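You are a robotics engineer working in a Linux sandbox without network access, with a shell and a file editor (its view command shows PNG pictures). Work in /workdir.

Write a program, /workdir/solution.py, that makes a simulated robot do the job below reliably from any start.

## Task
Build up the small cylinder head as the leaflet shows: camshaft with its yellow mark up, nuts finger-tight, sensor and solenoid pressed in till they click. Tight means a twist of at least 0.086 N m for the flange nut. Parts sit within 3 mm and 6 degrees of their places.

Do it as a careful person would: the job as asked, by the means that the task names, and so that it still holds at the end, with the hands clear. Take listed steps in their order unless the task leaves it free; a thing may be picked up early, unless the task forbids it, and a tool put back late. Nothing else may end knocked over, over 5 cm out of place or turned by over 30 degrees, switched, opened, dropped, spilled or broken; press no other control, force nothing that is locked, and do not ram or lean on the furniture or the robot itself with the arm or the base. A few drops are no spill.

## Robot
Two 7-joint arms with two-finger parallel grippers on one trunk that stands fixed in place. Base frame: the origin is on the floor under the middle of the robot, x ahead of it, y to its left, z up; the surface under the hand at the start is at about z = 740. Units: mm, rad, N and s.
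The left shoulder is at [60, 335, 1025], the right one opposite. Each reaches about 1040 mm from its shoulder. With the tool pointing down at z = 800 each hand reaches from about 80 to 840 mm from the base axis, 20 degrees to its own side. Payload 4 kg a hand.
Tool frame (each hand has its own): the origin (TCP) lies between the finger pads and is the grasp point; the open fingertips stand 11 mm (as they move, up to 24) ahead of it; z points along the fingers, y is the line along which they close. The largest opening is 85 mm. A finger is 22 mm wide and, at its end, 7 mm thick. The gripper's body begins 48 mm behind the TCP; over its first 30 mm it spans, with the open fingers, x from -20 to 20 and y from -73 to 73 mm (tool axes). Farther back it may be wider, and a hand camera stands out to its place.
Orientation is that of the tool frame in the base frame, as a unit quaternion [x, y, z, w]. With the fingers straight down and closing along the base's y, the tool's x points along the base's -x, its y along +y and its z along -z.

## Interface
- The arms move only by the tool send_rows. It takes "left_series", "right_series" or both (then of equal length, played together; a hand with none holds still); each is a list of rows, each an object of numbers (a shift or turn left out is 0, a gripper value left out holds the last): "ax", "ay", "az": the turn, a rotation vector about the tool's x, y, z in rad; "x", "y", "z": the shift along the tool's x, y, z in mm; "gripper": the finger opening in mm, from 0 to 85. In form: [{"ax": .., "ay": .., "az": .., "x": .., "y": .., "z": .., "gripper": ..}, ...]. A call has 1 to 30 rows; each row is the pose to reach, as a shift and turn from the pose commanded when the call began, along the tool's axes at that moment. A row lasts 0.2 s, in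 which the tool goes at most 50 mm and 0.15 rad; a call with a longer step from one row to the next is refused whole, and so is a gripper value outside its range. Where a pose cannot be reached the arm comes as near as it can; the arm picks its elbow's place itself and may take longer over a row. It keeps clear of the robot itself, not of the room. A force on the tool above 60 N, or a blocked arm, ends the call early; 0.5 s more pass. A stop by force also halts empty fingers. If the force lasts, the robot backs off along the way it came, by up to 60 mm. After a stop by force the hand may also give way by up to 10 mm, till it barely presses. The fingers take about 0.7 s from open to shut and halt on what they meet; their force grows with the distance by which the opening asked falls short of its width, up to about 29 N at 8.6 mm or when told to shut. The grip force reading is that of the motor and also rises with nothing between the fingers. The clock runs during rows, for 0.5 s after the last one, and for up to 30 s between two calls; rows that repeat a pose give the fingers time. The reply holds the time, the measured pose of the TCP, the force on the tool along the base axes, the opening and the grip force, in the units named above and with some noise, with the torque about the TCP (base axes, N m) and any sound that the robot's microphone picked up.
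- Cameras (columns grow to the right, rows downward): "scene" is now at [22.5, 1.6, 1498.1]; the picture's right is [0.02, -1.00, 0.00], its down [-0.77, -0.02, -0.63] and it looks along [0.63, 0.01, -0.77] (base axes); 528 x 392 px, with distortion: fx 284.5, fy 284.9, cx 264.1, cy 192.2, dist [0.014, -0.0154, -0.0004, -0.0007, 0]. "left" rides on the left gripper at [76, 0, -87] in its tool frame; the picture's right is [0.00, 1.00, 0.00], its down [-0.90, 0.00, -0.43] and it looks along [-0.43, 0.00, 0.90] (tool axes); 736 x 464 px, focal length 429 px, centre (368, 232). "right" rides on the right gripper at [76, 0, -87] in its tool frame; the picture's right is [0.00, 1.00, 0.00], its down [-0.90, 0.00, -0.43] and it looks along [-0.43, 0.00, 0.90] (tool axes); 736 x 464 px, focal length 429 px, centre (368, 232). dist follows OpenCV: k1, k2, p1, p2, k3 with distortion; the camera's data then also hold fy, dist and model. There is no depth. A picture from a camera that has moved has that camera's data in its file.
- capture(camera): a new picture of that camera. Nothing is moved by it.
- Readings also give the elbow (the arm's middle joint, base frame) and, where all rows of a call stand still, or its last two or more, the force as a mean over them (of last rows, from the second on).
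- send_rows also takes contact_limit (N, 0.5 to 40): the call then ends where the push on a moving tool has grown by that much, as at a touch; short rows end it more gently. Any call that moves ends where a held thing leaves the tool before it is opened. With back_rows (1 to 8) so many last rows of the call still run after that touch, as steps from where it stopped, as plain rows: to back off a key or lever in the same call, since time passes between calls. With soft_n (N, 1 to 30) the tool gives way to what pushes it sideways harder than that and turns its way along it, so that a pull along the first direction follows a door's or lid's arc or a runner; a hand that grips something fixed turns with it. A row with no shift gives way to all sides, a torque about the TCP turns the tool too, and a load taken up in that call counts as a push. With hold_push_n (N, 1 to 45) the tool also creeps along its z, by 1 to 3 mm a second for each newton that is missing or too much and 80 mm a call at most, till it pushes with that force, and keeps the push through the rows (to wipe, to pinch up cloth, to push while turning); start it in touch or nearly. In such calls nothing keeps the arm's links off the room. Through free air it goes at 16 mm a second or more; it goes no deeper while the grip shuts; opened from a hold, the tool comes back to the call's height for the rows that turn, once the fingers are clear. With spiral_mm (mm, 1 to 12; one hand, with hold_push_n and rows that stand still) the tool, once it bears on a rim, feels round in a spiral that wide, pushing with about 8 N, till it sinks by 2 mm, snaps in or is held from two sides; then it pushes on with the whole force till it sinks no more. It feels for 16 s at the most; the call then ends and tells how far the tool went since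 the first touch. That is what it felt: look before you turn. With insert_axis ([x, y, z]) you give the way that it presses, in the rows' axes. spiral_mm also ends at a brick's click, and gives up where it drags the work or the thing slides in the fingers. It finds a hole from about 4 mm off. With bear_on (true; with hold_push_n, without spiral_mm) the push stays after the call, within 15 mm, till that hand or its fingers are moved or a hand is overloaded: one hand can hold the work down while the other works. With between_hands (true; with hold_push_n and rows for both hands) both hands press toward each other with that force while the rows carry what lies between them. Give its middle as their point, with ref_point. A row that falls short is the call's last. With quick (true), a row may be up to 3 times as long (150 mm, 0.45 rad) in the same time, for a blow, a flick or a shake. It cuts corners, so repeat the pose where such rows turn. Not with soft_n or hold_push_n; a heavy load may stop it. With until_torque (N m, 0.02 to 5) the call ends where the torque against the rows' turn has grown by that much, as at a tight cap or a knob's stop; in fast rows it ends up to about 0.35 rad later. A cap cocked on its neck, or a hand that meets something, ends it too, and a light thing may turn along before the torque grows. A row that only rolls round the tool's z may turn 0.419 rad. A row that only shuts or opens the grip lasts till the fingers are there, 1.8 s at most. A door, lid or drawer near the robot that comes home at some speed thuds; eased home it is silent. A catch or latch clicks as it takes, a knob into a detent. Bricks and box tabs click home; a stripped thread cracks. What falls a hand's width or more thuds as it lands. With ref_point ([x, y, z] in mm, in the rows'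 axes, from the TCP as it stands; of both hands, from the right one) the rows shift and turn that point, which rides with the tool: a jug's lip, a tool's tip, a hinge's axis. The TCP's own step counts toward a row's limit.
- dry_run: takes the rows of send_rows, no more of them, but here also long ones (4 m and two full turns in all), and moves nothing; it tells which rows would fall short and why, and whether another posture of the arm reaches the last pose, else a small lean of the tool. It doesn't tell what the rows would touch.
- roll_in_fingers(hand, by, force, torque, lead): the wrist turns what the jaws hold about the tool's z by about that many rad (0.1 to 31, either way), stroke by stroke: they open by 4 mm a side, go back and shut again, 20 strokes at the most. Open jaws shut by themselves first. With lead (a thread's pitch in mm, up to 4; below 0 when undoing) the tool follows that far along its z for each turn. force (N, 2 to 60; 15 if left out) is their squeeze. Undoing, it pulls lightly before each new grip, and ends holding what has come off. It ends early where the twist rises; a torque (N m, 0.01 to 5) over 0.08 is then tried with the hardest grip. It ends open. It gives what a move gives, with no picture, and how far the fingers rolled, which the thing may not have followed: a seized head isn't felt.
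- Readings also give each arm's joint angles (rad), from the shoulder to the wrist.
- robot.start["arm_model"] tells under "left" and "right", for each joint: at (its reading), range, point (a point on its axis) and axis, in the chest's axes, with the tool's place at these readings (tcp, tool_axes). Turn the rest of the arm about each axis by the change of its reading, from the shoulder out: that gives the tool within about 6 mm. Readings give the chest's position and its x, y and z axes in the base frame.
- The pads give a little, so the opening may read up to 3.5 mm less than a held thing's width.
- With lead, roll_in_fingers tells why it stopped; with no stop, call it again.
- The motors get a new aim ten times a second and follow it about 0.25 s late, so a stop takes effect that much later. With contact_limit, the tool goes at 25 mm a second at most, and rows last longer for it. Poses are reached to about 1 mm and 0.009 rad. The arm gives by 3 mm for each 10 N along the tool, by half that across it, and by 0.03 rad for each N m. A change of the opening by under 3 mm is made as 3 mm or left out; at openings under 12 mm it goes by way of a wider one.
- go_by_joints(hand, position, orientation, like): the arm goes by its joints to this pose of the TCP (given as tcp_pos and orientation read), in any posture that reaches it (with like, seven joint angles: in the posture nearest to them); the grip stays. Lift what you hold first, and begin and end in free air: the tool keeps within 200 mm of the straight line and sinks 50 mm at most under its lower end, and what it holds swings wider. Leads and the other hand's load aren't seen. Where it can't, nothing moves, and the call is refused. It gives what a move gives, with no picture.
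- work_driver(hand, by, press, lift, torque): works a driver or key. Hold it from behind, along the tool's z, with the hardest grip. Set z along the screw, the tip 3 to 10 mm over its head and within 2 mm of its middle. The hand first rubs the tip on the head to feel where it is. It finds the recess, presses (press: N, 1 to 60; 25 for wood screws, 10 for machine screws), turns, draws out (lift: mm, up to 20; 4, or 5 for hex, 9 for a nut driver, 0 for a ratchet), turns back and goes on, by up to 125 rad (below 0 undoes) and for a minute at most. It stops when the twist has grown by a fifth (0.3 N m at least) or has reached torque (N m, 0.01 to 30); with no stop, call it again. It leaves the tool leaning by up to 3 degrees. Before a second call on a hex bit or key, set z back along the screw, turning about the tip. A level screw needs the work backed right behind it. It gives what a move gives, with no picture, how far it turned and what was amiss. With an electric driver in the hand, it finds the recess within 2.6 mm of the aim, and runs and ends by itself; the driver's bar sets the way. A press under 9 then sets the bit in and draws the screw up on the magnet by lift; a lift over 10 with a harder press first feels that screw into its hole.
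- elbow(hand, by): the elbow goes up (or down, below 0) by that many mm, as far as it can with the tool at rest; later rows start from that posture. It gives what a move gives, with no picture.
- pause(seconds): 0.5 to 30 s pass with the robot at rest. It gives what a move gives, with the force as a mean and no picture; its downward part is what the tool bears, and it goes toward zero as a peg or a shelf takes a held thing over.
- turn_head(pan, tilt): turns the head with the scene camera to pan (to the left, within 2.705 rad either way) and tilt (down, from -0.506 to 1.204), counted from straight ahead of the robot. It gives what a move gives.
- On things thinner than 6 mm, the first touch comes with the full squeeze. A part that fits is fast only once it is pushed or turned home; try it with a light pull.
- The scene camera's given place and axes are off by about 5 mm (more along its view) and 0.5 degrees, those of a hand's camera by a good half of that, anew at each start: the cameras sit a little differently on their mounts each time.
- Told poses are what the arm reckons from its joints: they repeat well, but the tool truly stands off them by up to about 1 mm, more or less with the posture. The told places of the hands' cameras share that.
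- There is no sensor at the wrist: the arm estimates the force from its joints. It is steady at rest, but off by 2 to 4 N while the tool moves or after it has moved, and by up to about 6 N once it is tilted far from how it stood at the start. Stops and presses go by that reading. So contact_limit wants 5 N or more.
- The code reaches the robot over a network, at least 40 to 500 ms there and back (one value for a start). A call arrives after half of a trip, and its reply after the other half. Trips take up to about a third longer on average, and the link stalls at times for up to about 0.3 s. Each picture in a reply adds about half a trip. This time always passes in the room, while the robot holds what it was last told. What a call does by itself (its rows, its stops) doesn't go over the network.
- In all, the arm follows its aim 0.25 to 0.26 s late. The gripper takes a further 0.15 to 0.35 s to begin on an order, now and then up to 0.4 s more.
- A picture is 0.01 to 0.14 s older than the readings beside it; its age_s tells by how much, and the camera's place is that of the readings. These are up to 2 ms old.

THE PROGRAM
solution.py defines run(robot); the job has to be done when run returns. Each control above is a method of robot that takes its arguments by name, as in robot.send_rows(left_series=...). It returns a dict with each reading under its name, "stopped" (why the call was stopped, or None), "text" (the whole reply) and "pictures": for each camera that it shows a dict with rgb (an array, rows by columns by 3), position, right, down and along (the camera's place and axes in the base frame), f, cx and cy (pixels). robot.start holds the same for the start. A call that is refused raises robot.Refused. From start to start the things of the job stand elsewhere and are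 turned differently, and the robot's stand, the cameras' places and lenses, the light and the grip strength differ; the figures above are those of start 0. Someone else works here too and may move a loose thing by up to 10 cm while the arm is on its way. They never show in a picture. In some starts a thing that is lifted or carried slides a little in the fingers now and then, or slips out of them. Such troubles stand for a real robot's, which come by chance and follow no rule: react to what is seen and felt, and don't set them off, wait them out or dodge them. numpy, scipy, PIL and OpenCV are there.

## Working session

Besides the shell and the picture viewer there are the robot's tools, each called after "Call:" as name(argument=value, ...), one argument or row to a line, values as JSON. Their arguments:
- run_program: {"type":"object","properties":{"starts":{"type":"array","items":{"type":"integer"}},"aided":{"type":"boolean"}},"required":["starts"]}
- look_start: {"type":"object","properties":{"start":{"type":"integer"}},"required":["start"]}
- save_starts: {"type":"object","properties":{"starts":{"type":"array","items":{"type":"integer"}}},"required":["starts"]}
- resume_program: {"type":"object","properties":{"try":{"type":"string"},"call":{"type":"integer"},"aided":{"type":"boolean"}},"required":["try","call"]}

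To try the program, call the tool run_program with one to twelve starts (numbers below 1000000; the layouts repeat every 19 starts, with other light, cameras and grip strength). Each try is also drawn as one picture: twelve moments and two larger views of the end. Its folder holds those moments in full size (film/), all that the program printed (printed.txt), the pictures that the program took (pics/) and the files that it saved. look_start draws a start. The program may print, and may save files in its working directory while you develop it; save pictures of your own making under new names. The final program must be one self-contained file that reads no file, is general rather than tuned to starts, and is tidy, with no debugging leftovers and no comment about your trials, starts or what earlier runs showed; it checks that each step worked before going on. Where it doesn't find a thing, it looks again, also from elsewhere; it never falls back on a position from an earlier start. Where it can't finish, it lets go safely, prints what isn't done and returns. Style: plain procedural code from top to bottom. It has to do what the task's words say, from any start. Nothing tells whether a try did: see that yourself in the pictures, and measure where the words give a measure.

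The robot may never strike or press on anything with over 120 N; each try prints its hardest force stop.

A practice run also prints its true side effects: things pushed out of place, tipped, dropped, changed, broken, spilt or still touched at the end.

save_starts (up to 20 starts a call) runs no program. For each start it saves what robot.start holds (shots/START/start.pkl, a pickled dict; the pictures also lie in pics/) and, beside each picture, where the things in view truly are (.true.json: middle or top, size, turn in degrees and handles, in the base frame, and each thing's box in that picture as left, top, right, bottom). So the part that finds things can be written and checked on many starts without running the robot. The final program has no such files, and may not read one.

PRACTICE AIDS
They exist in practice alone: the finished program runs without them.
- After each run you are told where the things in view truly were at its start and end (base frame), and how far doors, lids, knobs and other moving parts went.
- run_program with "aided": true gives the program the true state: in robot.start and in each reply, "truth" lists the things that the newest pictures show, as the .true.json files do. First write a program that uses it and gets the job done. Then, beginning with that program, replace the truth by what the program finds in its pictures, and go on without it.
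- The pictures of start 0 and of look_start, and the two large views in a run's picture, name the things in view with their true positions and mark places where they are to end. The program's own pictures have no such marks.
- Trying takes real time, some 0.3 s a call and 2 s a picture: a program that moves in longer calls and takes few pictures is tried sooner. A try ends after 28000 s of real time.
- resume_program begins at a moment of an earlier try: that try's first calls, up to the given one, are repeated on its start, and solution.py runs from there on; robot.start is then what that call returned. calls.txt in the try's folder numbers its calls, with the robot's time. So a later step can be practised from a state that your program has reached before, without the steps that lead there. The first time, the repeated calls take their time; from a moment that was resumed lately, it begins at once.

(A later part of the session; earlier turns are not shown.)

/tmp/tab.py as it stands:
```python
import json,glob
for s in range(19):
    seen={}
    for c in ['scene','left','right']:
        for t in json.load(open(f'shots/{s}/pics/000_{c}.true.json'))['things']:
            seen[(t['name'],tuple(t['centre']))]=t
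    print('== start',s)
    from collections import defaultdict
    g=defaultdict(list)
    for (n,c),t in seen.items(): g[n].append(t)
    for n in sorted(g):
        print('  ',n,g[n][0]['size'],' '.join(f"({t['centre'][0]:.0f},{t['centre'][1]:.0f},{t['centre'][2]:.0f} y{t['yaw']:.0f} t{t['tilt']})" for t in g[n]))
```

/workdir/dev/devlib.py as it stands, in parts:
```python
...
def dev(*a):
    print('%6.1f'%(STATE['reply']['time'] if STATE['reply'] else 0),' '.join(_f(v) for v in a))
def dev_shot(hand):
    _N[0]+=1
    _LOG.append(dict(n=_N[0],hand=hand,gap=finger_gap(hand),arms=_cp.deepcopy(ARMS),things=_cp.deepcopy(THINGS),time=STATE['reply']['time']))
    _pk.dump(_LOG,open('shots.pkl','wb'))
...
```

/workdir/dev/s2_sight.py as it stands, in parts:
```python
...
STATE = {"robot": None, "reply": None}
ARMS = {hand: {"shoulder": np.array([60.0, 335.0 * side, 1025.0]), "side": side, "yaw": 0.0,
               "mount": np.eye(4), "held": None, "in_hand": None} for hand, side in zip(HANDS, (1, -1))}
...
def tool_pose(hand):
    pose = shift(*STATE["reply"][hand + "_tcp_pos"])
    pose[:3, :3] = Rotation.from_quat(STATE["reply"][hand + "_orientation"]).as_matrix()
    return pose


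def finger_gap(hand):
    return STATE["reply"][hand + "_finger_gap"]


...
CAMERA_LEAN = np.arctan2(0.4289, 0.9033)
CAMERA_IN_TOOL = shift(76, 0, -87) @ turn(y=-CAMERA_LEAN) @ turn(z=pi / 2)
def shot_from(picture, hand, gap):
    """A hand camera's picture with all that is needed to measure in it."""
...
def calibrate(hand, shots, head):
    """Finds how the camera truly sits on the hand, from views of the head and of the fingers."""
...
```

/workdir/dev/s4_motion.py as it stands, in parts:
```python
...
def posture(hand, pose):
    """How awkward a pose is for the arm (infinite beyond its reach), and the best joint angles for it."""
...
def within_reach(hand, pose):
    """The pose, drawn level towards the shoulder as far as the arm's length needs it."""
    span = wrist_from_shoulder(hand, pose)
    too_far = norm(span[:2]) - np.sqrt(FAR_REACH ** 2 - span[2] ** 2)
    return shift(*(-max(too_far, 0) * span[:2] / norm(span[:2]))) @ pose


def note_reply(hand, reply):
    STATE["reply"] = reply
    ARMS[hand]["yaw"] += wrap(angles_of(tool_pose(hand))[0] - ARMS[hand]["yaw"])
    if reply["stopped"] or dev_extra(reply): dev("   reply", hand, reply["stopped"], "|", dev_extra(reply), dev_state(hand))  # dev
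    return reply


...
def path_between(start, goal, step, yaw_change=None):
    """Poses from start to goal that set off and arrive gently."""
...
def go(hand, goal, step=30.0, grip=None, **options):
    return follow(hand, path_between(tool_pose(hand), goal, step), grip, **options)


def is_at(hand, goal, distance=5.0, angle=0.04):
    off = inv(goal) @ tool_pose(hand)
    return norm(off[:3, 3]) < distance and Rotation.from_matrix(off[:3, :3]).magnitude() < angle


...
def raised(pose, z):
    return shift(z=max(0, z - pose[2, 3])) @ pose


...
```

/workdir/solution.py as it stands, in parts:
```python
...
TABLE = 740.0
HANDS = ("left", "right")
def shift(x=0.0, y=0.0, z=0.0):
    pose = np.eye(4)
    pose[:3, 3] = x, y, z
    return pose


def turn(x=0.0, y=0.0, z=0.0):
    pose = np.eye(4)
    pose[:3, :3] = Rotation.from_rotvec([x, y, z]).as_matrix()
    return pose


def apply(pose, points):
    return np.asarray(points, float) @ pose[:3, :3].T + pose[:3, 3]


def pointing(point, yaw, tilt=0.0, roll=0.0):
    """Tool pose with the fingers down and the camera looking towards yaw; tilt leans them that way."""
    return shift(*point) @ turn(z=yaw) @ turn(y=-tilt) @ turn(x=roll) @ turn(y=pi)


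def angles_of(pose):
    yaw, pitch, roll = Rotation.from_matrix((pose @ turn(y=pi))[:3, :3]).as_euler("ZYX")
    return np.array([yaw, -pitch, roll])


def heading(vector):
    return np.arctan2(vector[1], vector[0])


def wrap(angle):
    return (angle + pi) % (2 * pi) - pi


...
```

```bash
cd /workdir/dev; cat s2_sight.py
```

```text
# ---------------------------------------------------------------- what the program knows

STATE = {"robot": None, "reply": None}
ARMS = {hand: {"shoulder": np.array([60.0, 335.0 * side, 1025.0]), "side": side, "yaw": 0.0,
               "mount": np.eye(4), "held": None, "in_hand": None} for hand, side in zip(HANDS, (1, -1))}
THINGS = []  # each has a kind, a pose (None while it is held) and says whether it is seated in the head


def the(kind):
    return next((thing for thing in THINGS if thing["kind"] == kind), None)


def tool_pose(hand):
    pose = shift(*STATE["reply"][hand + "_tcp_pos"])
    pose[:3, :3] = Rotation.from_quat(STATE["reply"][hand + "_orientation"]).as_matrix()
    return pose


def finger_gap(hand):
    return STATE["reply"][hand + "_finger_gap"]


# ---------------------------------------------------------------- pictures

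CAMERA_LEAN = np.arctan2(0.4289, 0.9033)
CAMERA_IN_TOOL = shift(76, 0, -87) @ turn(y=-CAMERA_LEAN) @ turn(z=pi / 2)


def shot_from(picture, hand, gap):
    """A hand camera's picture with all that is needed to measure in it."""
    told = shift(*picture["position"])
    told[:3, :3] = Rotation.from_matrix(np.stack([picture[k] for k in ("right", "down", "along")], 1)).as_matrix()
    colours = np.asarray(picture["rgb"], np.float32)
    shot = {"hand": hand, "gap": gap, "told": told, "tool": told @ inv(CAMERA_IN_TOOL), "f": picture["f"],
            "centre": np.array([picture["cx"], picture["cy"]]), "colours": cv2.GaussianBlur(colours, (0, 0), 0.7)}
    smooth = cv2.GaussianBlur(colours, (0, 0), 1.2)
    shot["slopes"] = np.stack([cv2.Sobel(smooth, -1, 1, 0), cv2.Sobel(smooth, -1, 0, 1)], 2) / 8
    covered = silhouette(shot, gripper_solids(gap), shot["tool"])
    if ARMS[hand]["held"]:
        covered |= silhouette(shot, SHAPES[ARMS[hand]["held"]["kind"]]["solids"], shot["tool"] @ ARMS[hand]["in_hand"])
    shot["covered"] = cv2.dilate(covered, np.ones((7, 7), np.uint8))
    return shot


def take_shot(hand):
    picture = STATE["robot"].capture(camera=hand)["pictures"][hand]
    dev_shot(hand)  # dev
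    return shot_from(picture, hand, finger_gap(hand))


def camera_of(shot):
    return shot["told"] @ ARMS[shot["hand"]]["mount"]


def project(shot, points):
    local = apply(inv(camera_of(shot)), points)
    return local[..., :2] / np.maximum(local[..., 2:], 5.0) * shot["f"] + shot["centre"]


def on_level(shot, pixels, z):
    """The points at height z that these pixels show."""
    camera = camera_of(shot)
    flat = (np.asarray(pixels, float) - shot["centre"]) / shot["f"]
    rays = flat @ camera[:3, :2].T + camera[:3, 2]
    return camera[:3, 3] + rays * (z - camera[2, 3]) / np.minimum(rays[..., 2:], -1e-3)


def silhouette(shot, solids, pose):
    mask = np.zeros(shot["colours"].shape[:2], np.uint8)
    for solid in solids:
        points = apply(pose, corners_of(solid))
        if apply(inv(camera_of(shot)), points)[:, 2].min() > 10:
            cv2.fillConvexPoly(mask, cv2.convexHull(np.round(project(shot, points)).astype(np.int32)), 1)
    return mask


def hidden(points, eye, solids):
    """Which points have one of the solids between them and the eye."""
    rays = eye - points
    rays[np.abs(rays) < 1e-6] = 1e-6
    result = np.zeros(len(points), bool)
    for solid in solids:
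        start, half = points - solid["middle"], solid["half"] - 0.25
        a, b = (-half - start) / rays, (half - start) / rays
        enter, leave = np.minimum(a, b), np.maximum(a, b)
        if solid["round"]:
            speed, along = (rays[:, :2] ** 2).sum(1), (start[:, :2] * rays[:, :2]).sum(1)
            root = np.sqrt(np.maximum(along ** 2 - speed * ((start[:, :2] ** 2).sum(1) - half[0] ** 2), 0))
            enter[:, 0], leave[:, 0] = (-along - root) / speed, (-along + root) / speed
        result |= np.maximum(enter.max(1), 0) < np.minimum(leave.min(1), 1)
    return result


def visible_edges(form, pose, shot, others=None):
    """The shape's edges that should show. Without others, it lies in the fingers and nothing covers it."""
    eye = camera_of(shot)[:3, 3]
    local_eye, edges = apply(inv(pose), eye), [form["edges"]]
    for solid in form["outlined"]:
        towards, (radius, _, half) = (local_eye - solid["middle"])[:2], solid["half"]
        for side in (-1, 1):
            a = heading(towards) + side * np.arccos(min(1, radius / norm(towards)))
            point = solid["middle"] + [radius * np.cos(a), radius * np.sin(a), 0]
            edges.append(line(point - [0, 0, half], point + [0, 0, half]))
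    edges = np.vstack(edges)
    points = apply(pose, edges[:, :3])
    pixels = project(shot, points)
    rows, columns = shot["covered"].shape
    shown = (pixels > 4).all(1) & (pixels < [columns - 5, rows - 5]).all(1)
    shown &= ~hidden(edges[:, :3], local_eye, form["solids"])
    if others is not None:
        shown &= sample(shot["covered"], pixels) == 0
        for thing in others:
            back = inv(thing["pose"])
            shown[shown] = ~hidden(apply(back, points[shown]), apply(back, eye), SHAPES[thing["kind"]]["solids"])
    return edges[shown]


def sample(image, pixels):
    pixels = np.clip(np.round(pixels), 0, [image.shape[1] - 1, image.shape[0] - 1]).astype(int)
    return image[pixels[..., 1], pixels[..., 0]]


def in_picture(edges, pose, shot):
    """Edge points in the camera's frame, their pixels and the edges' normals there."""
    local = inv(camera_of(shot)) @ pose
    points, tangents = apply(local, edges[:, :3]), edges[:, 3:] @ local[:3, :3].T
    flat = points[:, :2] / points[:, 2:]
    normals = (tangents[:, :2] - flat * tangents[:, 2:])[:, ::-1] * [1, -1]
    return points, flat * shot["f"] + shot["centre"], normals / (norm(normals, axis=1, keepdims=True) + 1e-9)


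def edge_equations(edges, pose, shot, reach):
    """For each edge point: how it moves with a twist in the camera's frame, how far off the
    picture's edge lies (within reach pixels), and how clear that edge is."""
    points, pixels, normals = in_picture(edges, pose, shot)
    steps = np.arange(-reach - 1, reach + 1.01, 0.5)
    profiles = 0
    for aside in (-1, 0, 1):
        at = (pixels + aside * normals[:, ::-1] * [-1, 1])[:, None] + steps[:, None] * normals[:, None]
        profiles = profiles + cv2.remap(shot["colours"], at.astype(np.float32), None, cv2.INTER_LINEAR) / 3
    slope = norm(profiles[:, 2:] - profiles[:, :-2], axis=2) / np.sqrt(3)
    steps, before, here, after = steps[2:-2], slope[:, :-2], slope[:, 1:-1], slope[:, 2:]
    peaks = here * (here >= before) * (here > after) * np.exp(-0.5 * (steps / (0.6 * reach)) ** 2)
    pick = np.arange(len(edges)), peaks.argmax(1)
    a, b, c = before[pick], here[pick], after[pick]
    offsets = steps[pick[1]] + 0.25 * np.clip((a - c) / np.minimum(a - 2 * b + c, -1e-6), -1, 1)
    clarity = np.clip((b - 2) / 12, 0, 1) * (peaks.max(1) > 0)
    depth = points[:, 2:]
    gain = np.hstack([normals, -(normals * points[:, :2]).sum(1, keepdims=True) / depth]) * shot["f"] / depth
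    return np.hstack([gain, np.cross(points, gain)]), offsets, clarity


def robust_step(matrix, offsets, clarity, reach, slack, so_far):
    """The least-squares step that heeds no stray edges and keeps within about the slack."""
    step = np.zeros(len(slack))
    for scale in (reach, reach / 2, reach / 4, reach / 4):
        weights = 0.25 * clarity / (1 + ((offsets - matrix @ step) / max(scale, 0.5)) ** 2)
        step = np.linalg.solve((matrix.T * weights) @ matrix + np.diag(slack ** -2.0),
                               (matrix.T * weights) @ offsets - so_far / slack ** 2)
    return step


def twist_seen(frame, shot):
    """Turns a twist in this frame into one in the camera's frame."""
    local = inv(camera_of(shot)) @ frame
    axes = local[:3, :3]
    return np.block([[axes, np.cross(local[:3, 3], axes.T).T], [np.zeros((3, 3)), axes]])


def twisted(pose, frame, twist):
    return frame @ shift(*twist[:3]) @ turn(*twist[3:]) @ inv(frame) @ pose


def middle_of(form):
    corners = np.vstack([corners_of(solid) for solid in form["solids"]])
    return (corners.min(0) + corners.max(0)) / 2


def fit(form, pose, shot, slack, others=None, axes=np.eye(4), reaches=(4, 3, 2, 2)):
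    """Lays the shape onto the picture. Slack is how far it may shift along and turn about the
    axes. Gives the pose and the share of its edges that the picture bears out."""
    slack, so_far = np.maximum(slack, 1e-5), np.zeros(6)
    for number, reach in enumerate(reaches):
        if number in (0, len(reaches) - 2):
            edges = visible_edges(form, pose, shot, others)
        if len(edges) < 25:
            return pose, 0.0
        frame = axes.copy()
        frame[:3, 3] = apply(pose, middle_of(form))
        matrix, offsets, clarity = edge_equations(edges, pose, shot, reach)
        matrix = matrix @ twist_seen(frame, shot)
        step = robust_step(matrix, offsets, clarity, reach, slack, so_far)
        pose, so_far = twisted(pose, frame, step), so_far + step
    return pose, float(np.mean(clarity * np.exp(-0.5 * ((offsets - matrix @ step) / 0.7) ** 2)))


def slide(form, pose, shot, span, others=None, normal=(0, 0, 1)):
    """Shifts the shape by up to span pixels, in the plane with this normal, to where it matches best."""
    edges = visible_edges(form, pose, shot, others)
    if len(edges) < 25:
        return pose, 0.0
    edges = edges[::1 + len(edges) // 300]
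    _, pixels, normals = in_picture(edges, pose, shot)
    steps = np.linspace(-span, span, 2 * int(span / 1.5) + 1)
    shifts = np.stack(np.meshgrid(steps, steps), -1).reshape(-1, 2)
    slopes = np.einsum("snac,na->snc", sample(shot["slopes"], pixels + shifts[:, None]), normals.astype(np.float32))
    scores = np.minimum(norm(slopes, axis=2) / 20, 1).mean(1)
    camera, middle = camera_of(shot), apply(pose, edges[:, :3].mean(0))
    flat = (project(shot, middle) + shifts[scores.argmax()] - shot["centre"]) / shot["f"]
    ray = camera[:3, :2] @ flat + camera[:3, 2]
    moved = camera[:3, 3] + ray * ((middle - camera[:3, 3]) @ normal) / (ray @ normal)
    return shift(*(moved - middle)) @ pose, float(scores.max())


def calibrate(hand, shots, head):
    """Finds how the camera truly sits on the hand, from views of the head and of the fingers."""
    form, count = SHAPES["head"], len(shots)
    slack = np.r_[[5] * 3, [0.02] * 3, 30, 30, 1, 1e-3, 1e-3, 0.3, [0.3, 0.3, 0.3, 5e-4, 5e-4, 5e-4] * count]
    so_far = np.zeros(len(slack))
    for number, shot in enumerate(shots):
        pose = max((slide(form, head @ turn(z=a), shot, 24, []) for a in (-0.025, 0, 0.025)), key=lambda f: f[1])[0]
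        pose = fit(form, pose, shot, (9, 9, 5, 0.01, 0.01, 0.1), [], reaches=(5, 4, 3, 2))[0]
        off = inv(head) @ pose
        so_far[12 + 6 * number:][:6] = np.r_[off[:3, 3], Rotation.from_matrix(off[:3, :3]).as_rotvec()]
    for attempt, reach in enumerate((3, 3, 4, 3, 2, 2)):
        equations = []
        for number, shot in enumerate(shots):
            own = slice(12 + 6 * number, 18 + 6 * number)
            pose = twisted(head, head, so_far[own])
            matrix, offsets, clarity = edge_equations(visible_edges(form, pose, shot, []), pose, shot, reach)
            rows = np.zeros((len(matrix), len(slack)))
            rows[:, :6] = -matrix
            rows[:, 6:12] = rows[:, own] = matrix @ twist_seen(head, shot)
            equations.append((rows, offsets, clarity))
            if attempt >= 2:
                edges = finger_shape(shot["gap"])["edges"]
                matrix, offsets, clarity = edge_equations(edges, shot["tool"], shot, reach)
                equations.append((np.pad(-matrix, ((0, 0), (0, len(slack) - 6))), offsets, clarity))
        matrix, offsets, clarity = (np.concatenate(part) for part in zip(*equations))
        step = robust_step(matrix, offsets, clarity, reach, slack, so_far)
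        ARMS[hand]["mount"] = ARMS[hand]["mount"] @ shift(*step[:3]) @ turn(*step[3:6])
        head, so_far = twisted(head, head, step[6:12]), so_far + step
    dev("calibrated", hand, so_far[:3], np.degrees(so_far[3:6]), "head", head[:3, 3], np.degrees(heading(head[:3, 0])), "views", so_far[12:].reshape(-1, 6)[:, :3].ravel())  # dev
    return head, float(np.mean(clarity * np.exp(-0.5 * (offsets / 0.7) ** 2)))
```

```bash
cd /workdir/dev; cat s4_motion.py; cat devlib.py; cat off.py; cat ex4.py; cat mont.py
```

```text
# ---------------------------------------------------------------- moving the arms

UPPER_ARM, FOREARM, WRIST = 420.8, 314.3, 309.5
FAR_REACH, NEAR_REACH = 728.0, 258.0
CARRY_Z = TABLE + 195


def wrist_from_shoulder(hand, pose):
    return pose[:3, 3] - WRIST * pose[:3, 2] - ARMS[hand]["shoulder"]


def twist_about(axis, a, b):
    return np.arctan2(np.cross(a, b) @ axis, a @ b)


def joints_for(hand, pose, swivel):
    """The seven joint angles for a tool pose, with the elbow up and swung out by swivel."""
    mirror = np.array([1, ARMS[hand]["side"], 1])
    span, tool_x, tool_z = (v * mirror for v in (wrist_from_shoulder(hand, pose), pose[:3, 0], pose[:3, 2]))
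    length = norm(span)
    out = np.array([-span[1], span[0], 0]) / norm(span[:2])
    aside = np.cos(swivel) * np.cross(span, out) / length + np.sin(swivel) * out
    lift = np.arccos(np.clip((UPPER_ARM ** 2 + length ** 2 - FOREARM ** 2) / (2 * UPPER_ARM * length), -1, 0.9999))
    upper = np.cos(lift) * span / length + np.sin(lift) * aside
    fore = (span - UPPER_ARM * upper) / FOREARM
    elbow, wrist = np.cross(upper, fore), np.cross(fore, tool_z)
    way = 1 if wrist @ elbow > -0.3 * norm(wrist) * norm(elbow) else -1
    return np.array([-heading(upper), np.arccos(upper[2]), twist_about(upper, [-upper[1], upper[0], 0], elbow),
                     angle_between(upper, fore), twist_about(fore, elbow, way * wrist),
                     way * angle_between(fore, tool_z), twist_about(tool_z, way * wrist, np.cross(tool_x, tool_z))])


def posture(hand, pose):
    """How awkward a pose is for the arm (infinite beyond its reach), and the best joint angles for it."""
    length = norm(wrist_from_shoulder(hand, pose))
    if not NEAR_REACH < length < FAR_REACH + 0.1:
        return np.inf, None
    best = np.inf, None
    for swivel in (0.3, 0.6, 0.0):
        joints = joints_for(hand, pose, swivel)
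        if abs(joints[5]) < 1.95 and abs(joints[6]) < 2.9:
            cost = (3 * (swivel - 0.3) ** 2 + max(0, (abs(joints[5]) - 1.6) / 0.3) ** 2 + 30 * max(0, 0.25 - joints[1]) ** 2
                    + 2 * max(0, abs(joints[6]) - 1.9) ** 2)
            best = min(best, (cost, joints), key=lambda option: option[0])
            if cost < 0.27:
                break
    across = max(0, -ARMS[hand]["side"] * pose[1, 3] / 250)
    return best[0] + max(0, (length - 670) / 45) ** 2 + max(0, (310 - length) / 50) ** 2 + across ** 2, best[1]


def within_reach(hand, pose):
    """The pose, drawn level towards the shoulder as far as the arm's length needs it."""
    span = wrist_from_shoulder(hand, pose)
    too_far = norm(span[:2]) - np.sqrt(FAR_REACH ** 2 - span[2] ** 2)
    return shift(*(-max(too_far, 0) * span[:2] / norm(span[:2]))) @ pose


def note_reply(hand, reply):
    STATE["reply"] = reply
    ARMS[hand]["yaw"] += wrap(angles_of(tool_pose(hand))[0] - ARMS[hand]["yaw"])
    if reply["stopped"] or dev_extra(reply): dev("   reply", hand, reply["stopped"], "|", dev_extra(reply), dev_state(hand))  # dev
    return reply


def send(hand, poses, grip=None, **options):
    """One call that takes the tool through these poses."""
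    here, rows = inv(tool_pose(hand)), []
    for pose in poses:
        local = here @ pose
        values = np.r_[local[:3, 3], Rotation.from_matrix(local[:3, :3]).as_rotvec()]
        rows.append(dict(zip(("x", "y", "z", "ax", "ay", "az"), map(float, values))))
        if grip is not None:
            rows[-1]["gripper"] = float(np.clip(grip, 0, 85))
    return note_reply(hand, STATE["robot"].send_rows(**{hand + "_series": rows}, **options))


def path_between(start, goal, step, yaw_change=None):
    """Poses from start to goal that set off and arrive gently."""
    first, change = angles_of(start), angles_of(goal) - angles_of(start)
    change[0] = wrap(change[0]) if yaw_change is None else yaw_change
    count = int(max(norm(goal[:3, 3] - start[:3, 3]) / step, norm(change) / 0.13)) + 2
    shares = np.cumsum([0.5] + [1] * (count - 2) + [0.5]) / (count - 1)
    return [pointing(start[:3, 3] + (goal[:3, 3] - start[:3, 3]) * s, *(first + change * s)) for s in shares]


def follow(hand, path, grip=None, **options):
    """Takes the tool along the path; tells whether it got through without a stop."""
    for first in range(0, len(path), 22):
        if send(hand, [within_reach(hand, pose) for pose in path[first:first + 22]], grip, **options)["stopped"]:
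            return False
    return True


def go(hand, goal, step=30.0, grip=None, **options):
    return follow(hand, path_between(tool_pose(hand), goal, step), grip, **options)


def is_at(hand, goal, distance=5.0, angle=0.04):
    off = inv(goal) @ tool_pose(hand)
    return norm(off[:3, 3]) < distance and Rotation.from_matrix(off[:3, :3]).magnitude() < angle


def settle(hand, goal):
    """Takes out what the arm is still off its goal."""
    for _ in range(3):
        if is_at(hand, goal, 0.3, 0.005):
            break
        go(hand, goal)
    dev("   settled", (inv(goal) @ tool_pose(hand)))  # dev


def raised(pose, z):
    return shift(z=max(0, z - pose[2, 3])) @ pose


def travel(hand, goal, grip=None, step=42.0):
    """Up, across over everything, and down to the goal."""
    arm, start = ARMS[hand], tool_pose(hand)
    neutral = heading(wrist_from_shoulder(hand, goal)) + arm["side"] * pi + posture(hand, goal)[2]
    yaw_change = neutral + wrap(angles_of(goal)[0] - neutral) - arm["yaw"]
    height = clear_height(start, goal)
    corners = [start, raised(start, height), raised(goal, height), goal]
    path = []
    for a, b, change in zip(corners, corners[1:], (0, yaw_change, 0)):
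        if norm(a - b) > 1e-6:
            path += path_between(a, b, step, change)
    return follow(hand, path, grip) and is_at(hand, within_reach(hand, goal), 12, 0.06)


def viewpoint(camera_place, yaw, lean=0.0):
    """The tool pose that puts the camera there, looking down and by lean towards yaw."""
    pose = pointing((0, 0, 0), yaw, lean - CAMERA_LEAN)
    return shift(*(np.array(camera_place) - apply(pose, CAMERA_IN_TOOL[:3, 3]))) @ pose


def park(hand):
    side = ARMS[hand]["side"]
    goal = pointing((340, 470 * side, TABLE + 270), pi + 0.45 * side, -0.3)
    if not is_at(hand, goal, 30, 0.3):
        travel(hand, goal)


import pickle as _pk, copy as _cp, traceback as _tb
_N=[0]; _LOG=[]
def _f(a):
    if isinstance(a,np.ndarray) and a.shape==(4,4): return '<%s %s>'%(_f(a[:3,3]),_f(np.degrees(Rotation.from_matrix(a[:3,:3]).as_euler('ZYX'))))
    if isinstance(a,(np.ndarray,list,tuple)) and len(a) and not isinstance(a[0],str): return '['+' '.join(_f(v) for v in a)+']'
    if isinstance(a,(float,np.floating)): return ('%.2f'%a).rstrip('0').rstrip('.')
    return str(a)
def dev(*a):
    print('%6.1f'%(STATE['reply']['time'] if STATE['reply'] else 0),' '.join(_f(v) for v in a))
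def dev_shot(hand):
    _N[0]+=1
    _LOG.append(dict(n=_N[0],hand=hand,gap=finger_gap(hand),arms=_cp.deepcopy(ARMS),things=_cp.deepcopy(THINGS),time=STATE['reply']['time']))
    _pk.dump(_LOG,open('shots.pkl','wb'))
_STD=('time','left_','right_','chest','head pan','left joints allow','right joints allow')
def dev_extra(r): return ' | '.join(l for l in r['text'].split('\n') if not l.startswith(_STD))
def dev_state(h):
    r=STATE['reply']; return 'p=%s F=%s T=%s gap=%s gf=%s'%(_f(r[h+'_tcp_pos']),_f(r[h+'_force']),_f(r[h+'_wrist_torque']),r[h+'_finger_gap'],r[h+'_grip_force'])
# offline access to the solution's functions
import glob,json,pickle,os,warnings,time
warnings.filterwarnings('ignore')
_d=os.path.dirname(os.path.abspath(__file__))
for _p in sorted(glob.glob(_d+'/s[0-9]_*.py'))+[_d+'/devlib.py']: exec(compile(open(_p).read(),_p,'exec'))
def loadpic(f):
    f=f[:-4] if f.endswith('.png') else f
    d=json.load(open(f+'.json')); d={k:(np.array(v,float) if isinstance(v,list) else v) for k,v in d.items()}
    d['rgb']=cv2.imread(f+'.png')[:,:,::-1].copy(); return d
def loadshot(f,gap=85.2):
    p=loadpic(f); s=shot_from(p,'left' if 'left' in os.path.basename(f) else 'right',gap); s['rgb']=p['rgb']; s['file']=f; return s
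def rundir(r): return glob.glob(f'/workdir/runs/{int(r):03d}_*')[0] if str(r).isdigit() else r
def runshots(r):
    d=rundir(r); log=pickle.load(open(d+'/shots.pkl','rb')); fs=[f for f in sorted(glob.glob(d+'/pics/*.png'),key=lambda f:int(os.path.basename(f).split('_')[0])) if not os.path.basename(f).startswith('000') and 'scene' not in f]
    return list(zip(log,fs))
def restore(entry):
    e,f=entry
    for h in ARMS: ARMS[h].update(e['arms'][h])
    THINGS[:]=e['things']; return loadshot(f,e['gap'])
def overlay(shot,items,s=3,box=None,pad=20):
    uv=[in_picture(visible_edges(SHAPES[k] if isinstance(k,str) else k,p,shot,o),p,shot)[1] for k,p,o in items]
    if box is None:
        a=np.vstack(uv+[np.zeros((0,2))]); box=np.clip(np.r_[a.min(0)-pad,a.max(0)+pad],0,[736,464,736,464]).astype(int) if len(a) else (0,0,736,464)
    x0,y0,x1,y1=box; im=cv2.resize(shot['rgb'][y0:y1,x0:x1,::-1],None,fx=s,fy=s,interpolation=cv2.INTER_CUBIC)
    for k,a in enumerate(uv):
        for u in (a-[x0,y0]+.5)*s-.5:
            x,y=int(round(u[0])),int(round(u[1])); col=[(0,255,0),(255,255,0),(255,0,255),(0,255,255)][k%4]
            if s>=3: cv2.circle(im,(x,y),1,col,-1)
            elif 0<=x<im.shape[1] and 0<=y<im.shape[0]: im[y,x]=col
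    return im
def label(im,t): return cv2.putText(np.ascontiguousarray(im),str(t),(3,14),0,0.45,(0,255,0),1)
def tile(ims,cols,out='/tmp/a.png'):
    rows=[]
    for k in range(0,len(ims),cols):
        r=ims[k:k+cols]; H=max(i.shape[0] for i in r); rows.append(np.hstack([np.pad(i,((0,H-i.shape[0]),(0,4),(0,0))) for i in r]))
    W=max(r.shape[1] for r in rows); cv2.imwrite(out,np.vstack([np.pad(r,((0,4),(0,W-r.shape[1]),(0,0))) for r in rows]))
def clear_height(a,b): return TABLE+260
def run(robot):
    STATE.update(robot=robot,reply=robot.start)
    truth={}
    def see(r):
        for t in r.get('truth',[]): truth[(t['name'],tuple(t['centre']))]=t
    see(robot.start)
    def shot(h):
        r=robot.capture(camera=h); see(r); dev_shot(h); return shot_from(r['pictures'][h],h,finger_gap(h))
    for h in HANDS:
        park(h)
    t=[t for t in truth.values() if t['name']=='small cylinder head'][0]
    head=shift(*t['centre'][:2],TABLE)@turn(z=np.radians(t['yaw']))
    for h in HANDS:
        s=ARMS[h]['side']
        for x,y in ((420,270),(730,270)):
            travel(h,viewpoint((x,y*s,TABLE+410),pi)); shot(h)
        shots=[]
        hd=heading(head[:2,3]-ARMS[h]['shoulder'][:2])
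        for k in (-1,0,1):
            yaw=hd+pi+k*1.3
            p=viewpoint(head[:3,3]+[-30*np.cos(yaw),-30*np.sin(yaw),330],yaw)
            p=within_reach(h,shift(*(0*p[:3,3]))@p)
            ok=travel(h,p); shots.append(shot(h)); dev(ok,posture(h,p),STATE['reply'][h+'_joint angles'])
        dev(calibrate(h,shots,head)[1])
        park(h)
    _pk.dump(list(truth.values()),open('truth.pkl','wb'))
import cv2,numpy as np,sys,glob
# mont.py out cols scale files...
out,cols,sc=sys.argv[1],int(sys.argv[2]),float(sys.argv[3])
ims=[]
for f in sys.argv[4:]:
    i=cv2.imread(f); i=cv2.resize(i,(int(736*sc),int(464*sc)),interpolation=cv2.INTER_AREA if sc<1 else cv2.INTER_CUBIC)
    ims.append(cv2.putText(i,f.split('/')[-1][:-4],(5,18),0,0.55,(0,255,0),2))
while len(ims)%cols: ims.append(ims[0]*0)
cv2.imwrite(out,np.vstack([np.hstack(ims[r:r+cols]) for r in range(0,len(ims),cols)]))
```

```bash
cd /workdir; python3 /tmp/tab.py | cut -c1-260 | head -60; ls runs/006_start0 runs/006_start0/pics; python3 dev/mont.py /tmp/a.png 3 0.7 runs/006_start0/pics/0*_left.png runs/006_start0/pics/0*_right.png
```

```text
== start 0
   bucket tappet [30.0, 30.0, 24.0] (604,-207,752 y-79 t0) (508,-107,752 y-90 t0) (559,-481,752 y-10 t0) (449,-309,752 y-23 t0)
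   cam sensor [25.0, 25.0, 56.0] (813,-236,752 y34 t93)
   camshaft bearing cap [18.0, 66.0, 20.0] (609,449,750 y16 t0) (598,325,750 y151 t0)
   flange nut [17.0, 15.0, 12.0] (744,-150,746 y-52 t0) (524,-268,746 y-171 t0) (559,-178,746 y-172 t0) (436,-177,746 y21 t0)
   oil solenoid [25.0, 25.0, 68.0] (572,-103,752 y-152 t92)
   sensor stand [120.0, 50.0, 31.0] (660,-241,755 y-99 t0)
   short camshaft [230.0, 45.0, 42.0] (730,272,785 y-99 t0)
   small cylinder head [224.0, 132.0, 127.0] (582,38,804 y1 t0)
== start 1
   bucket tappet [30.0, 30.0, 24.0] (594,-18,752 y-108 t0) (756,-287,752 y-49 t0) (523,-100,752 y60 t0) (507,-45,752 y-15 t0)
   cam sensor [25.0, 25.0, 56.0] (756,-19,752 y-92 t93)
   camshaft bearing cap [18.0, 66.0, 20.0] (462,347,750 y149 t0) (332,381,750 y-24 t0)
   camshaft rest [170.0, 70.0, 46.0] (545,423,763 y-81 t0)
   flange nut [17.0, 15.0, 12.0] (703,160,746 y-119 t0) (477,-349,746 y168 t0) (827,-141,746 y-46 t0) (633,-306,746 y-56 t0)
   oil solenoid [25.0, 25.0, 68.0] (411,-51,752 y123 t92)
   sensor stand [120.0, 50.0, 31.0] (682,-109,755 y-76 t0)
   short camshaft [230.0, 45.0, 42.0] (542,437,785 y-81 t0)
   small cylinder head [224.0, 132.0, 127.0] (508,156,804 y158 t0)
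== start 2
   bucket tappet [30.0, 30.0, 24.0] (425,173,752 y-100 t0) (466,-364,752 y19 t0) (693,-231,752 y-156 t0) (401,-399,752 y25 t0)
   cam sensor [25.0, 25.0, 56.0] (683,-150,752 y59 t93)
   camshaft bearing cap [18.0, 66.0, 20.0] (348,342,750 y19 t0) (479,107,750 y-54 t0)
   camshaft rest [170.0, 70.0, 46.0] (559,333,763 y-103 t0)
   flange nut [17.0, 15.0, 12.0] (547,-487,746 y31 t0) (534,-317,746 y-147 t0) (737,-313,746 y5 t0) (566,-229,746 y-143 t0)
   oil solenoid [25.0, 25.0, 68.0] (483,-251,752 y141 t92)
   sensor stand [120.0, 50.0, 31.0] (621,-248,755 y-85 t0)
   short camshaft [230.0, 45.0, 42.0] (562,348,785 y-103 t0)
   small cylinder head [224.0, 132.0, 127.0] (488,-51,804 y-1 t0)
== start 3
   bucket tappet [30.0, 30.0, 24.0] (334,-19,752 y-114 t0) (302,-75,752 y-149 t0) (368,-171,752 y88 t0) (390,92,752 y103 t0)
   cam sensor [25.0, 25.0, 56.0] (559,-293,752 y52 t93)
   camshaft bearing cap [18.0, 66.0, 20.0] (308,285,750 y138 t0) (411,179,750 y1 t0)
   camshaft rest [170.0, 70.0, 46.0] (535,375,763 y-61 t0)
   flange nut [17.0, 15.0, 12.0] (508,-56,746 y105 t0) (618,36,746 y128 t0) (598,-77,746 y-4 t0) (462,-120,746 y104 t0)
   oil solenoid [25.0, 25.0, 68.0] (385,-76,752 y79 t92)
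   sensor stand [120.0, 50.0, 31.0] (540,-148,755 y-90 t0)
   short camshaft [230.0, 45.0, 42.0] (528,388,785 y-61 t0)
   small cylinder head [224.0, 132.0, 127.0] (511,130,804 y-93 t0)
== start 4
   bucket tappet [30.0, 30.0, 24.0] (381,203,752 y59 t0) (288,-319,752 y-157 t0) (539,-112,752 y-13 t0) (363,-133,752 y59 t0)
   cam sensor [25.0, 25.0, 56.0] (637,-297,752 y-141 t93)
   camshaft bearing cap [18.0, 66.0, 20.0] (451,273,750 y-12 t0) (372,69,750 y-127 t0)
   camshaft rest [170.0, 70.0, 46.0] (530,322,763 y-96 t0)
   flange nut [17.0, 15.0, 12.0] (414,-450,746 y-48 t0) (516,-302,746 y-143 t0) (601,-99,746 y-165 t0) (374,-26,746 y101 t0)
   oil solenoid [25.0, 25.0, 68.0] (442,-203,752 y-122 t92)
   sensor stand [120.0, 50.0, 31.0] (532,-215,755 y-99 t0)
   short camshaft [230.0, 45.0, 42.0] (532,337,785 y-96 t0)
   small cylinder head [224.0, 132.0, 127.0] (524,81,804 y-94 t0)
== start 5
   bucket tappet [30.0, 30.0, 24.0] (458,-189,752 y170 t0) (359,-17,752 y79 t0) (298,-297,752 y124 t0) (418,-57,752 y132 t0)
   cam sensor [25.0, 25.0, 56.0] (395,-139,752 y58 t93)
   camshaft bearing cap [18.0, 66.0, 20.0] (347,177,750 y131 t0) (384,413,750 y129 t0)
   camshaft rest [170.0, 70.0, 46.0] (579,401,763 y-88 t0)
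   flange nut [17.0, 15.0, 12.0] (562,-84,746 y-107 t0) (406,183,746 y-162 t0) (390,-304,746 y-121 t0) (423,-5,746 y-97 t0)
   oil solenoid [25.0, 25.0, 68.0] (326,-215,752 y65 t92)
   sensor stand [120.0, 50.0, 31.0] (530,-168,755 y-94 t0)
   short camshaft [230.0, 45.0, 42.0] (578,416,785 y-88 t0)
   small cylinder head [224.0, 132.0, 127.0] (542,146,804 y-110 t0)
== start 6
runs/006_start0:
calls.txt
film
film.png
pics
printed.txt
shots.pkl
solution.py
truth.pkl

runs/006_start0/pics:
000_left.json
000_left.png
000_right.json
000_right.png
000_scene.json
000_scene.png
008_left.json
008_left.png
011_left.json
011_left.png
013_left.json
013_left.png
016_left.json
016_left.png
019_left.json
019_left.png
023_right.json
023_right.png
026_right.json
026_right.png
028_right.json
028_right.png
031_right.json
031_right.png
033_right.json
033_right.png
```

View /tmp/a.png

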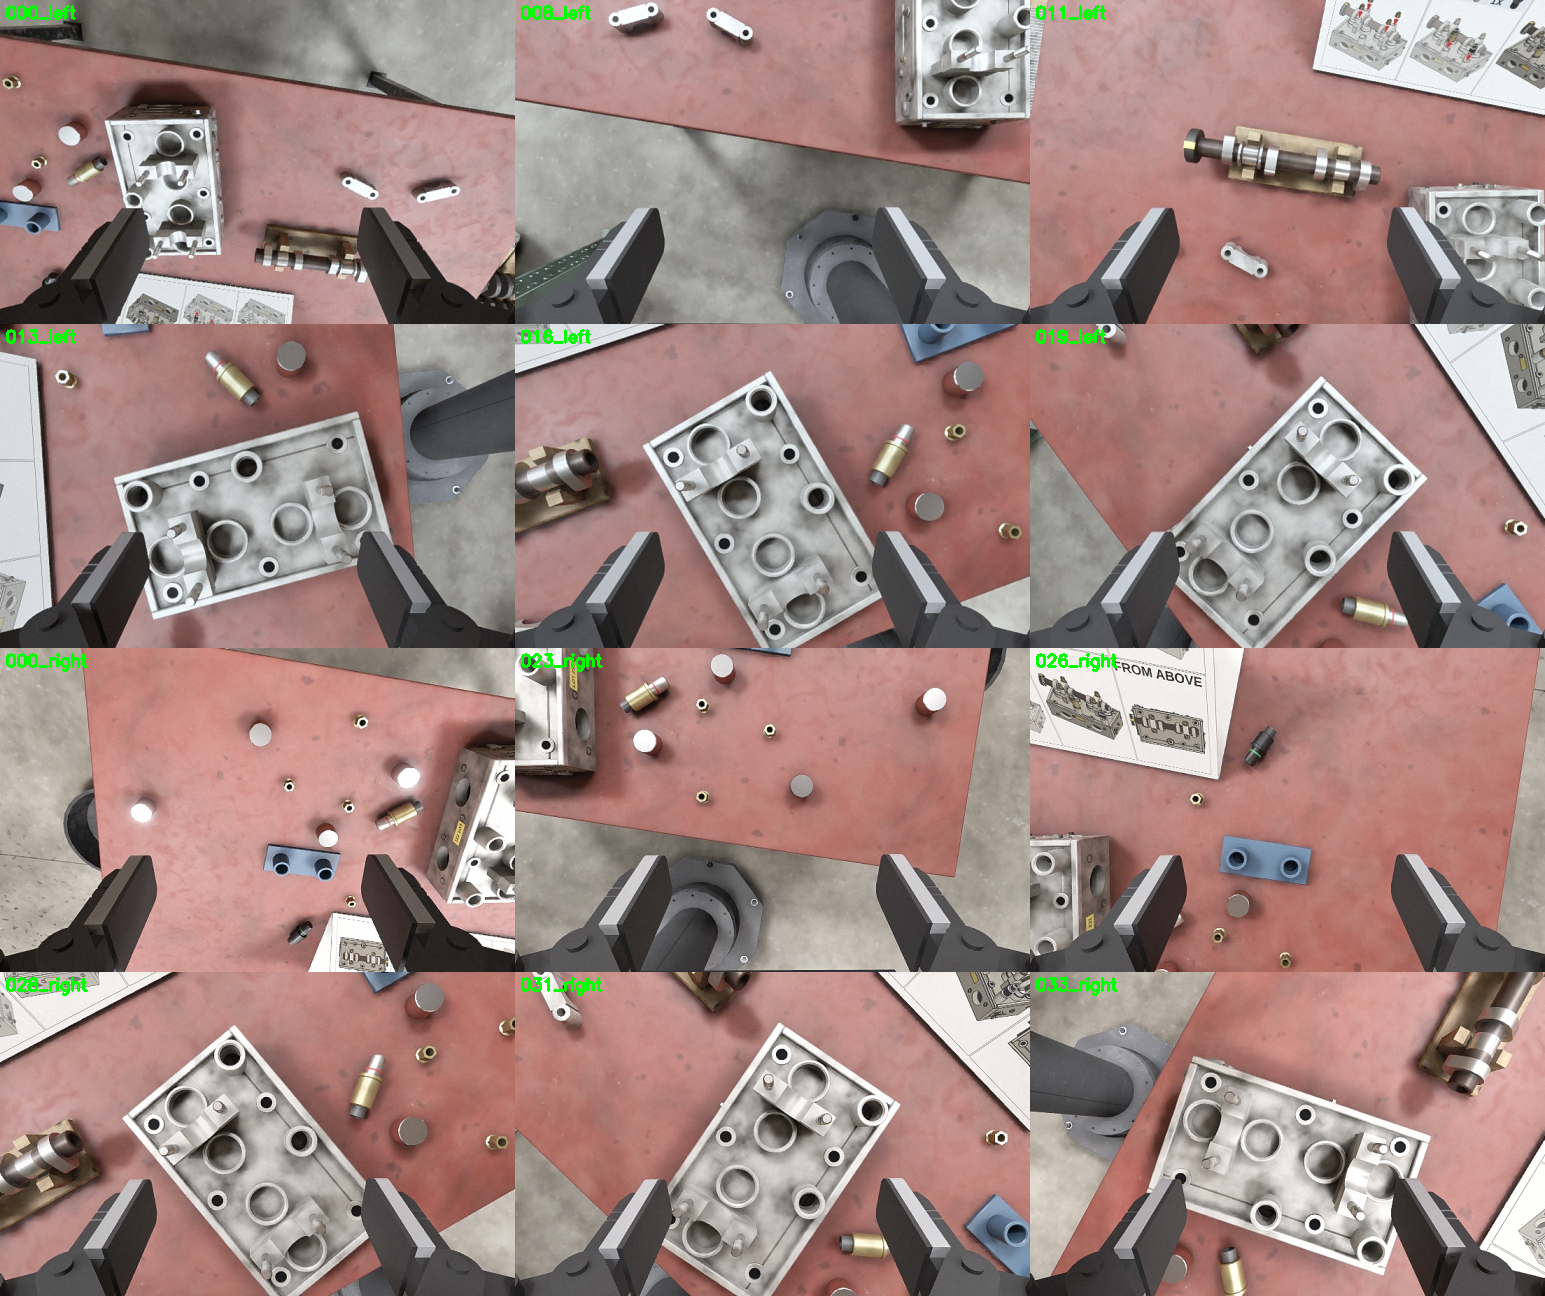

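View /workdir/start0/pics/000_scene.png

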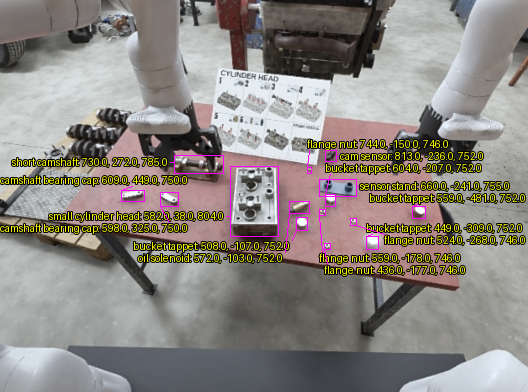

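```bash
cd /workdir/dev; python3 - <<'E'
s=open('s4_motion.py').read()
i=s.index('def travel(')
s=s[:i]+'''def swing(hand, goal):
    """Goes through free air by the joints, into the easiest posture for the goal."""
    robot, joints = STATE["robot"], posture(hand, goal)[1]
    target = {"position": goal[:3, 3].tolist(), "orientation": Rotation.from_matrix(goal[:3, :3]).as_quat().tolist()}
    for wish in [{}] if joints is None else [{"like": joints.tolist()}, {}]:
        try:
            return not note_reply(hand, robot.go_by_joints(hand=hand, **target, **wish))["stopped"]
        except robot.Refused as why:
            dev("   refused", str(why))  # dev
            continue
    return go(hand, goal)


def travel(hand, goal, grip=None):
    """Up, across over everything, and down to the goal."""
    start, goal = tool_pose(hand), within_reach(hand, goal)
    height = clear_height(start, goal)
    if start[2, 3] < height - 5 and not go(hand, raised(start, height), 42):
        return False
    if not swing(hand, within_reach(hand, raised(goal, height))):
        return False
    if goal[2, 3] < height or (grip is not None and abs(grip - finger_gap(hand)) > 3):
        go(hand, goal, 42, grip)
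    return is_at(hand, goal, 12, 0.06)


def viewpoint(camera_place, yaw, lean=0.0):
    """The tool pose that puts the camera there, looking down and by lean towards yaw."""
    pose = pointing((0, 0, 0), yaw, lean - CAMERA_LEAN)
    return shift(*(np.array(camera_place) - apply(pose, CAMERA_IN_TOOL[:3, 3]))) @ pose


def park(hand):
    side = ARMS[hand]["side"]
    goal = pointing((330, 540 * side, TABLE + 290), pi + 0.6 * side, -0.2)
    if not is_at(hand, goal, 30, 0.3):
        travel(hand, goal)
'''
s=s.replace('''    ARMS[hand]["yaw"] += wrap(angles_of(tool_pose(hand))[0] - ARMS[hand]["yaw"])\n''','')
s=s.replace('def path_between(start, goal, step, yaw_change=None):','def path_between(start, goal, step):').replace('wrap(change[0]) if yaw_change is None else yaw_change','wrap(change[0])')
open('s4_motion.py','w').write(s)
s=open('s2_sight.py').read()
s=s.replace('"side": side, "yaw": 0.0,','"side": side,')
open('s2_sight.py','w').write(s)
E
cat > ex5.py <<'E'
def clear_height(a,b): return TABLE+270
def run(robot):
    STATE.update(robot=robot,reply=robot.start)
    truth={}
    def see(r):
        for t in r.get('truth',[]): truth[(t['name'],tuple(t['centre']))]=t
    see(robot.start)
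    def shot(h):
        r=robot.capture(camera=h); see(r); dev_shot(h); return shot_from(r['pictures'][h],h,finger_gap(h))
    def tr(h,p):
        t=STATE['reply']['time']; ok=travel(h,p); j=posture(h,within_reach(h,p))[1]
        d=np.abs(wrap(np.array(STATE['reply'][h+'_joint angles'])*(1 if h=='left' else 1)-j)).max() if j is not None else -1
        if not ok or d>0.15: dev(h,ok,p,'dt',STATE['reply']['time']-t,d,j,STATE['reply'][h+'_joint angles'])
    park('right')
    tr('left',viewpoint((600,110,TABLE+620),pi)); shot('left')
    t=[t for t in truth.values() if t['name']=='small cylinder head'][0]
    head=shift(*t['centre'][:2],TABLE)@turn(z=np.radians(t['yaw']))
    for h in HANDS:
        s=ARMS[h]['side']
        shots=[]
        hd=heading(head[:2,3]-ARMS[h]['shoulder'][:2])
        for k in (-1,0,1):
            yaw=hd+pi+k*1.3
            tr(h,viewpoint(head[:3,3]+[10*np.cos(yaw),10*np.sin(yaw),375],yaw)); shots.append(shot(h))
        dev(calibrate(h,shots,head)[1])
        for x,y in ((690,270),(400,270)):
            tr(h,viewpoint((x,y*s,TABLE+410),pi)); shot(h)
        park(h)
    _pk.dump(list(truth.values()),open('truth.pkl','wb'))
E
cat > build.sh <<'E'
#!/bin/sh
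# build.sh [extra main file]
cd /workdir/dev; cat s[0-9]_*.py devlib.py $1 > ../solution.py; python3 -m py_compile ../solution.py
E
chmod +x build.sh; ./build.sh ex5.py
```

```text
(no output)
```

Call:
run_program(
  starts=[1,5],
  aided=true,
)

```text
start 1: the program ran to its end; ended at 102 s after 37 calls; force stops 0; side effects: none; picture: runs/007_start1/film.png
truly, at the start (base frame, mm): small cylinder head middle [508.0, 156.0, 804.0], turned 158.0 degrees; bucket tappet middle [594.0, -18.0, 752.0], turned -108.0 degrees; bucket tappet middle [756.0, -287.0, 752.0], turned -49.0 degrees; bucket tappet middle [523.0, -100.0, 752.0], turned 60.0 degrees; bucket tappet middle [507.0, -45.0, 752.0], turned -15.0 degrees; short camshaft middle [542.0, 437.0, 785.0], turned -81.0 degrees; camshaft bearing cap middle [462.0, 347.0, 750.0], turned 149.0 degrees; camshaft bearing cap middle [332.0, 381.0, 750.0], turned -24.0 degrees; flange nut middle [703.0, 160.0, 746.0], turned -119.0 degrees; flange nut middle [477.0, -349.0, 746.0], turned 168.0 degrees; flange nut middle [827.0, -141.0, 746.0], turned -46.0 degrees; flange nut middle [633.0, -306.0, 746.0], turned -56.0 degrees; cam sensor middle [756.0, -19.0, 752.0], turned -92.0 degrees; oil solenoid middle [411.0, -51.0, 752.0], turned 123.0 degrees; camshaft rest middle [545.0, 423.0, 763.0], turned -81.0 degrees; sensor stand middle [682.0, -109.0, 755.0], turned -76.0 degrees
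truly, at the end (base frame, mm): small cylinder head middle [508.0, 156.0, 804.0], turned 158.0 degrees; bucket tappet middle [594.0, -18.0, 752.0], turned -108.0 degrees; bucket tappet middle [756.0, -287.0, 752.0], turned -49.0 degrees; bucket tappet middle [523.0, -100.0, 752.0], turned 60.0 degrees; bucket tappet middle [507.0, -45.0, 752.0], turned -15.0 degrees; short camshaft middle [542.0, 437.0, 785.0], turned -81.0 degrees; camshaft bearing cap middle [462.0, 347.0, 750.0], turned 149.0 degrees; camshaft bearing cap middle [332.0, 381.0, 750.0], turned -24.0 degrees; flange nut middle [477.0, -349.0, 746.0], turned 168.0 degrees; flange nut middle [633.0, -306.0, 746.0], turned -56.0 degrees; cam sensor middle [756.0, -19.0, 752.0], turned -92.0 degrees; oil solenoid middle [411.0, -51.0, 752.0], turned 123.0 degrees; camshaft rest middle [545.0, 423.0, 763.0], turned -81.0 degrees
  43.0 calibrated left [2.7 -0.64 -8.3] [-0.02 -0.16 -0.16] head [508.14 155.98 736.62] 157.91 views [0.16 -0.06 -0.17 -0.02 -0.01 -0.01 -0.14 0.08 -0.12]
  43.0 0.9
  56.2 left True <[368.66 270 1038.81] [-0 -25.4 180]> dt 5.8 0.16 [-2.02 0.32 -2.6 2.2 0.52 0.9 -0.84] [-1.92 0.33 -2.44 2.18 0.56 0.89 -0.79]
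  84.4 calibrated right [0.04 2.58 -0.09] [0.17 0.31 0.31] head [508.05 156.16 739.58] 157.98 views [0.07 -0.08 -0.01 0.06 -0.22 -0.05 -0.13 0.3 0.02]
  84.4 0.85
  98.5 right True <[368.66 -270 1038.81] [-0 -25.4 180]> dt 5.8 0.17 [-2.02 0.32 -2.6 2.2 0.52 0.9 -0.84] [-1.92 0.33 -2.44 2.18 0.55 0.88 -0.78]

start 5: the program ran to its end; ended at 112 s after 37 calls; force stops 0; side effects: none; picture: runs/007_start5/film.png
truly, at the start (base frame, mm): small cylinder head middle [542.0, 146.0, 804.0], turned -110.0 degrees; bucket tappet middle [458.0, -189.0, 752.0], turned 170.0 degrees; bucket tappet middle [359.0, -17.0, 752.0], turned 79.0 degrees; bucket tappet middle [298.0, -297.0, 752.0], turned 124.0 degrees; bucket tappet middle [418.0, -57.0, 752.0], turned 132.0 degrees; short camshaft middle [578.0, 416.0, 785.0], turned -88.0 degrees; camshaft bearing cap middle [347.0, 177.0, 750.0], turned 131.0 degrees; camshaft bearing cap middle [384.0, 413.0, 750.0], turned 129.0 degrees; flange nut middle [562.0, -84.0, 746.0], turned -107.0 degrees; flange nut middle [406.0, 183.0, 746.0], turned -162.0 degrees; flange nut middle [390.0, -304.0, 746.0], turned -121.0 degrees; flange nut middle [423.0, -5.0, 746.0], turned -97.0 degrees; cam sensor middle [395.0, -139.0, 752.0], turned 58.0 degrees; oil solenoid middle [326.0, -215.0, 752.0], turned 65.0 degrees; sensor stand middle [530.0, -168.0, 755.0], turned -94.0 degrees; camshaft rest middle [579.0, 401.0, 763.0], turned -88.0 degrees
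truly, at the end (base frame, mm): small cylinder head middle [542.0, 146.0, 804.0], turned -110.0 degrees; bucket tappet middle [458.0, -189.0, 752.0], turned 170.0 degrees; bucket tappet middle [359.0, -17.0, 752.0], turned 79.0 degrees; bucket tappet middle [298.0, -297.0, 752.0], turned 124.0 degrees; bucket tappet middle [418.0, -57.0, 752.0], turned 132.0 degrees; short camshaft middle [578.0, 416.0, 785.0], turned -88.0 degrees; camshaft bearing cap middle [347.0, 177.0, 750.0], turned 131.0 degrees; camshaft bearing cap middle [384.0, 413.0, 750.0], turned 129.0 degrees; flange nut middle [562.0, -84.0, 746.0], turned -107.0 degrees; flange nut middle [406.0, 183.0, 746.0], turned -162.0 degrees; flange nut middle [390.0, -304.0, 746.0], turned -121.0 degrees; flange nut middle [423.0, -5.0, 746.0], turned -97.0 degrees; cam sensor middle [395.0, -139.0, 752.0], turned 58.0 degrees; oil solenoid middle [326.0, -215.0, 752.0], turned 65.0 degrees; camshaft rest middle [579.0, 401.0, 763.0], turned -88.0 degrees
  45.1 calibrated left [-1.71 1.48 -1.9] [0.09 0.01 0.03] head [543.73 144.97 741.13] -110.44 views [-0.32 -0.08 0.04 0.16 0.13 0.11 0.17 -0.05 -0.04]
  45.1 0.84
  92.0 calibrated right [0.73 0.68 1.6] [0.17 0.19 -0.07] head [542.45 145.26 739.78] -110.41 views [-0.03 -0.29 0.16 -0.17 0.4 -0.02 0.2 -0.11 -0.17]
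  92.0 0.82
 108.1 right True <[368.66 -270 1038.81] [-0 -25.4 180]> dt 6.6 0.17 [-2.02 0.32 -2.6 2.2 0.52 0.9 -0.84] [-1.91 0.33 -2.44 2.19 0.56 0.88 -0.79]
```

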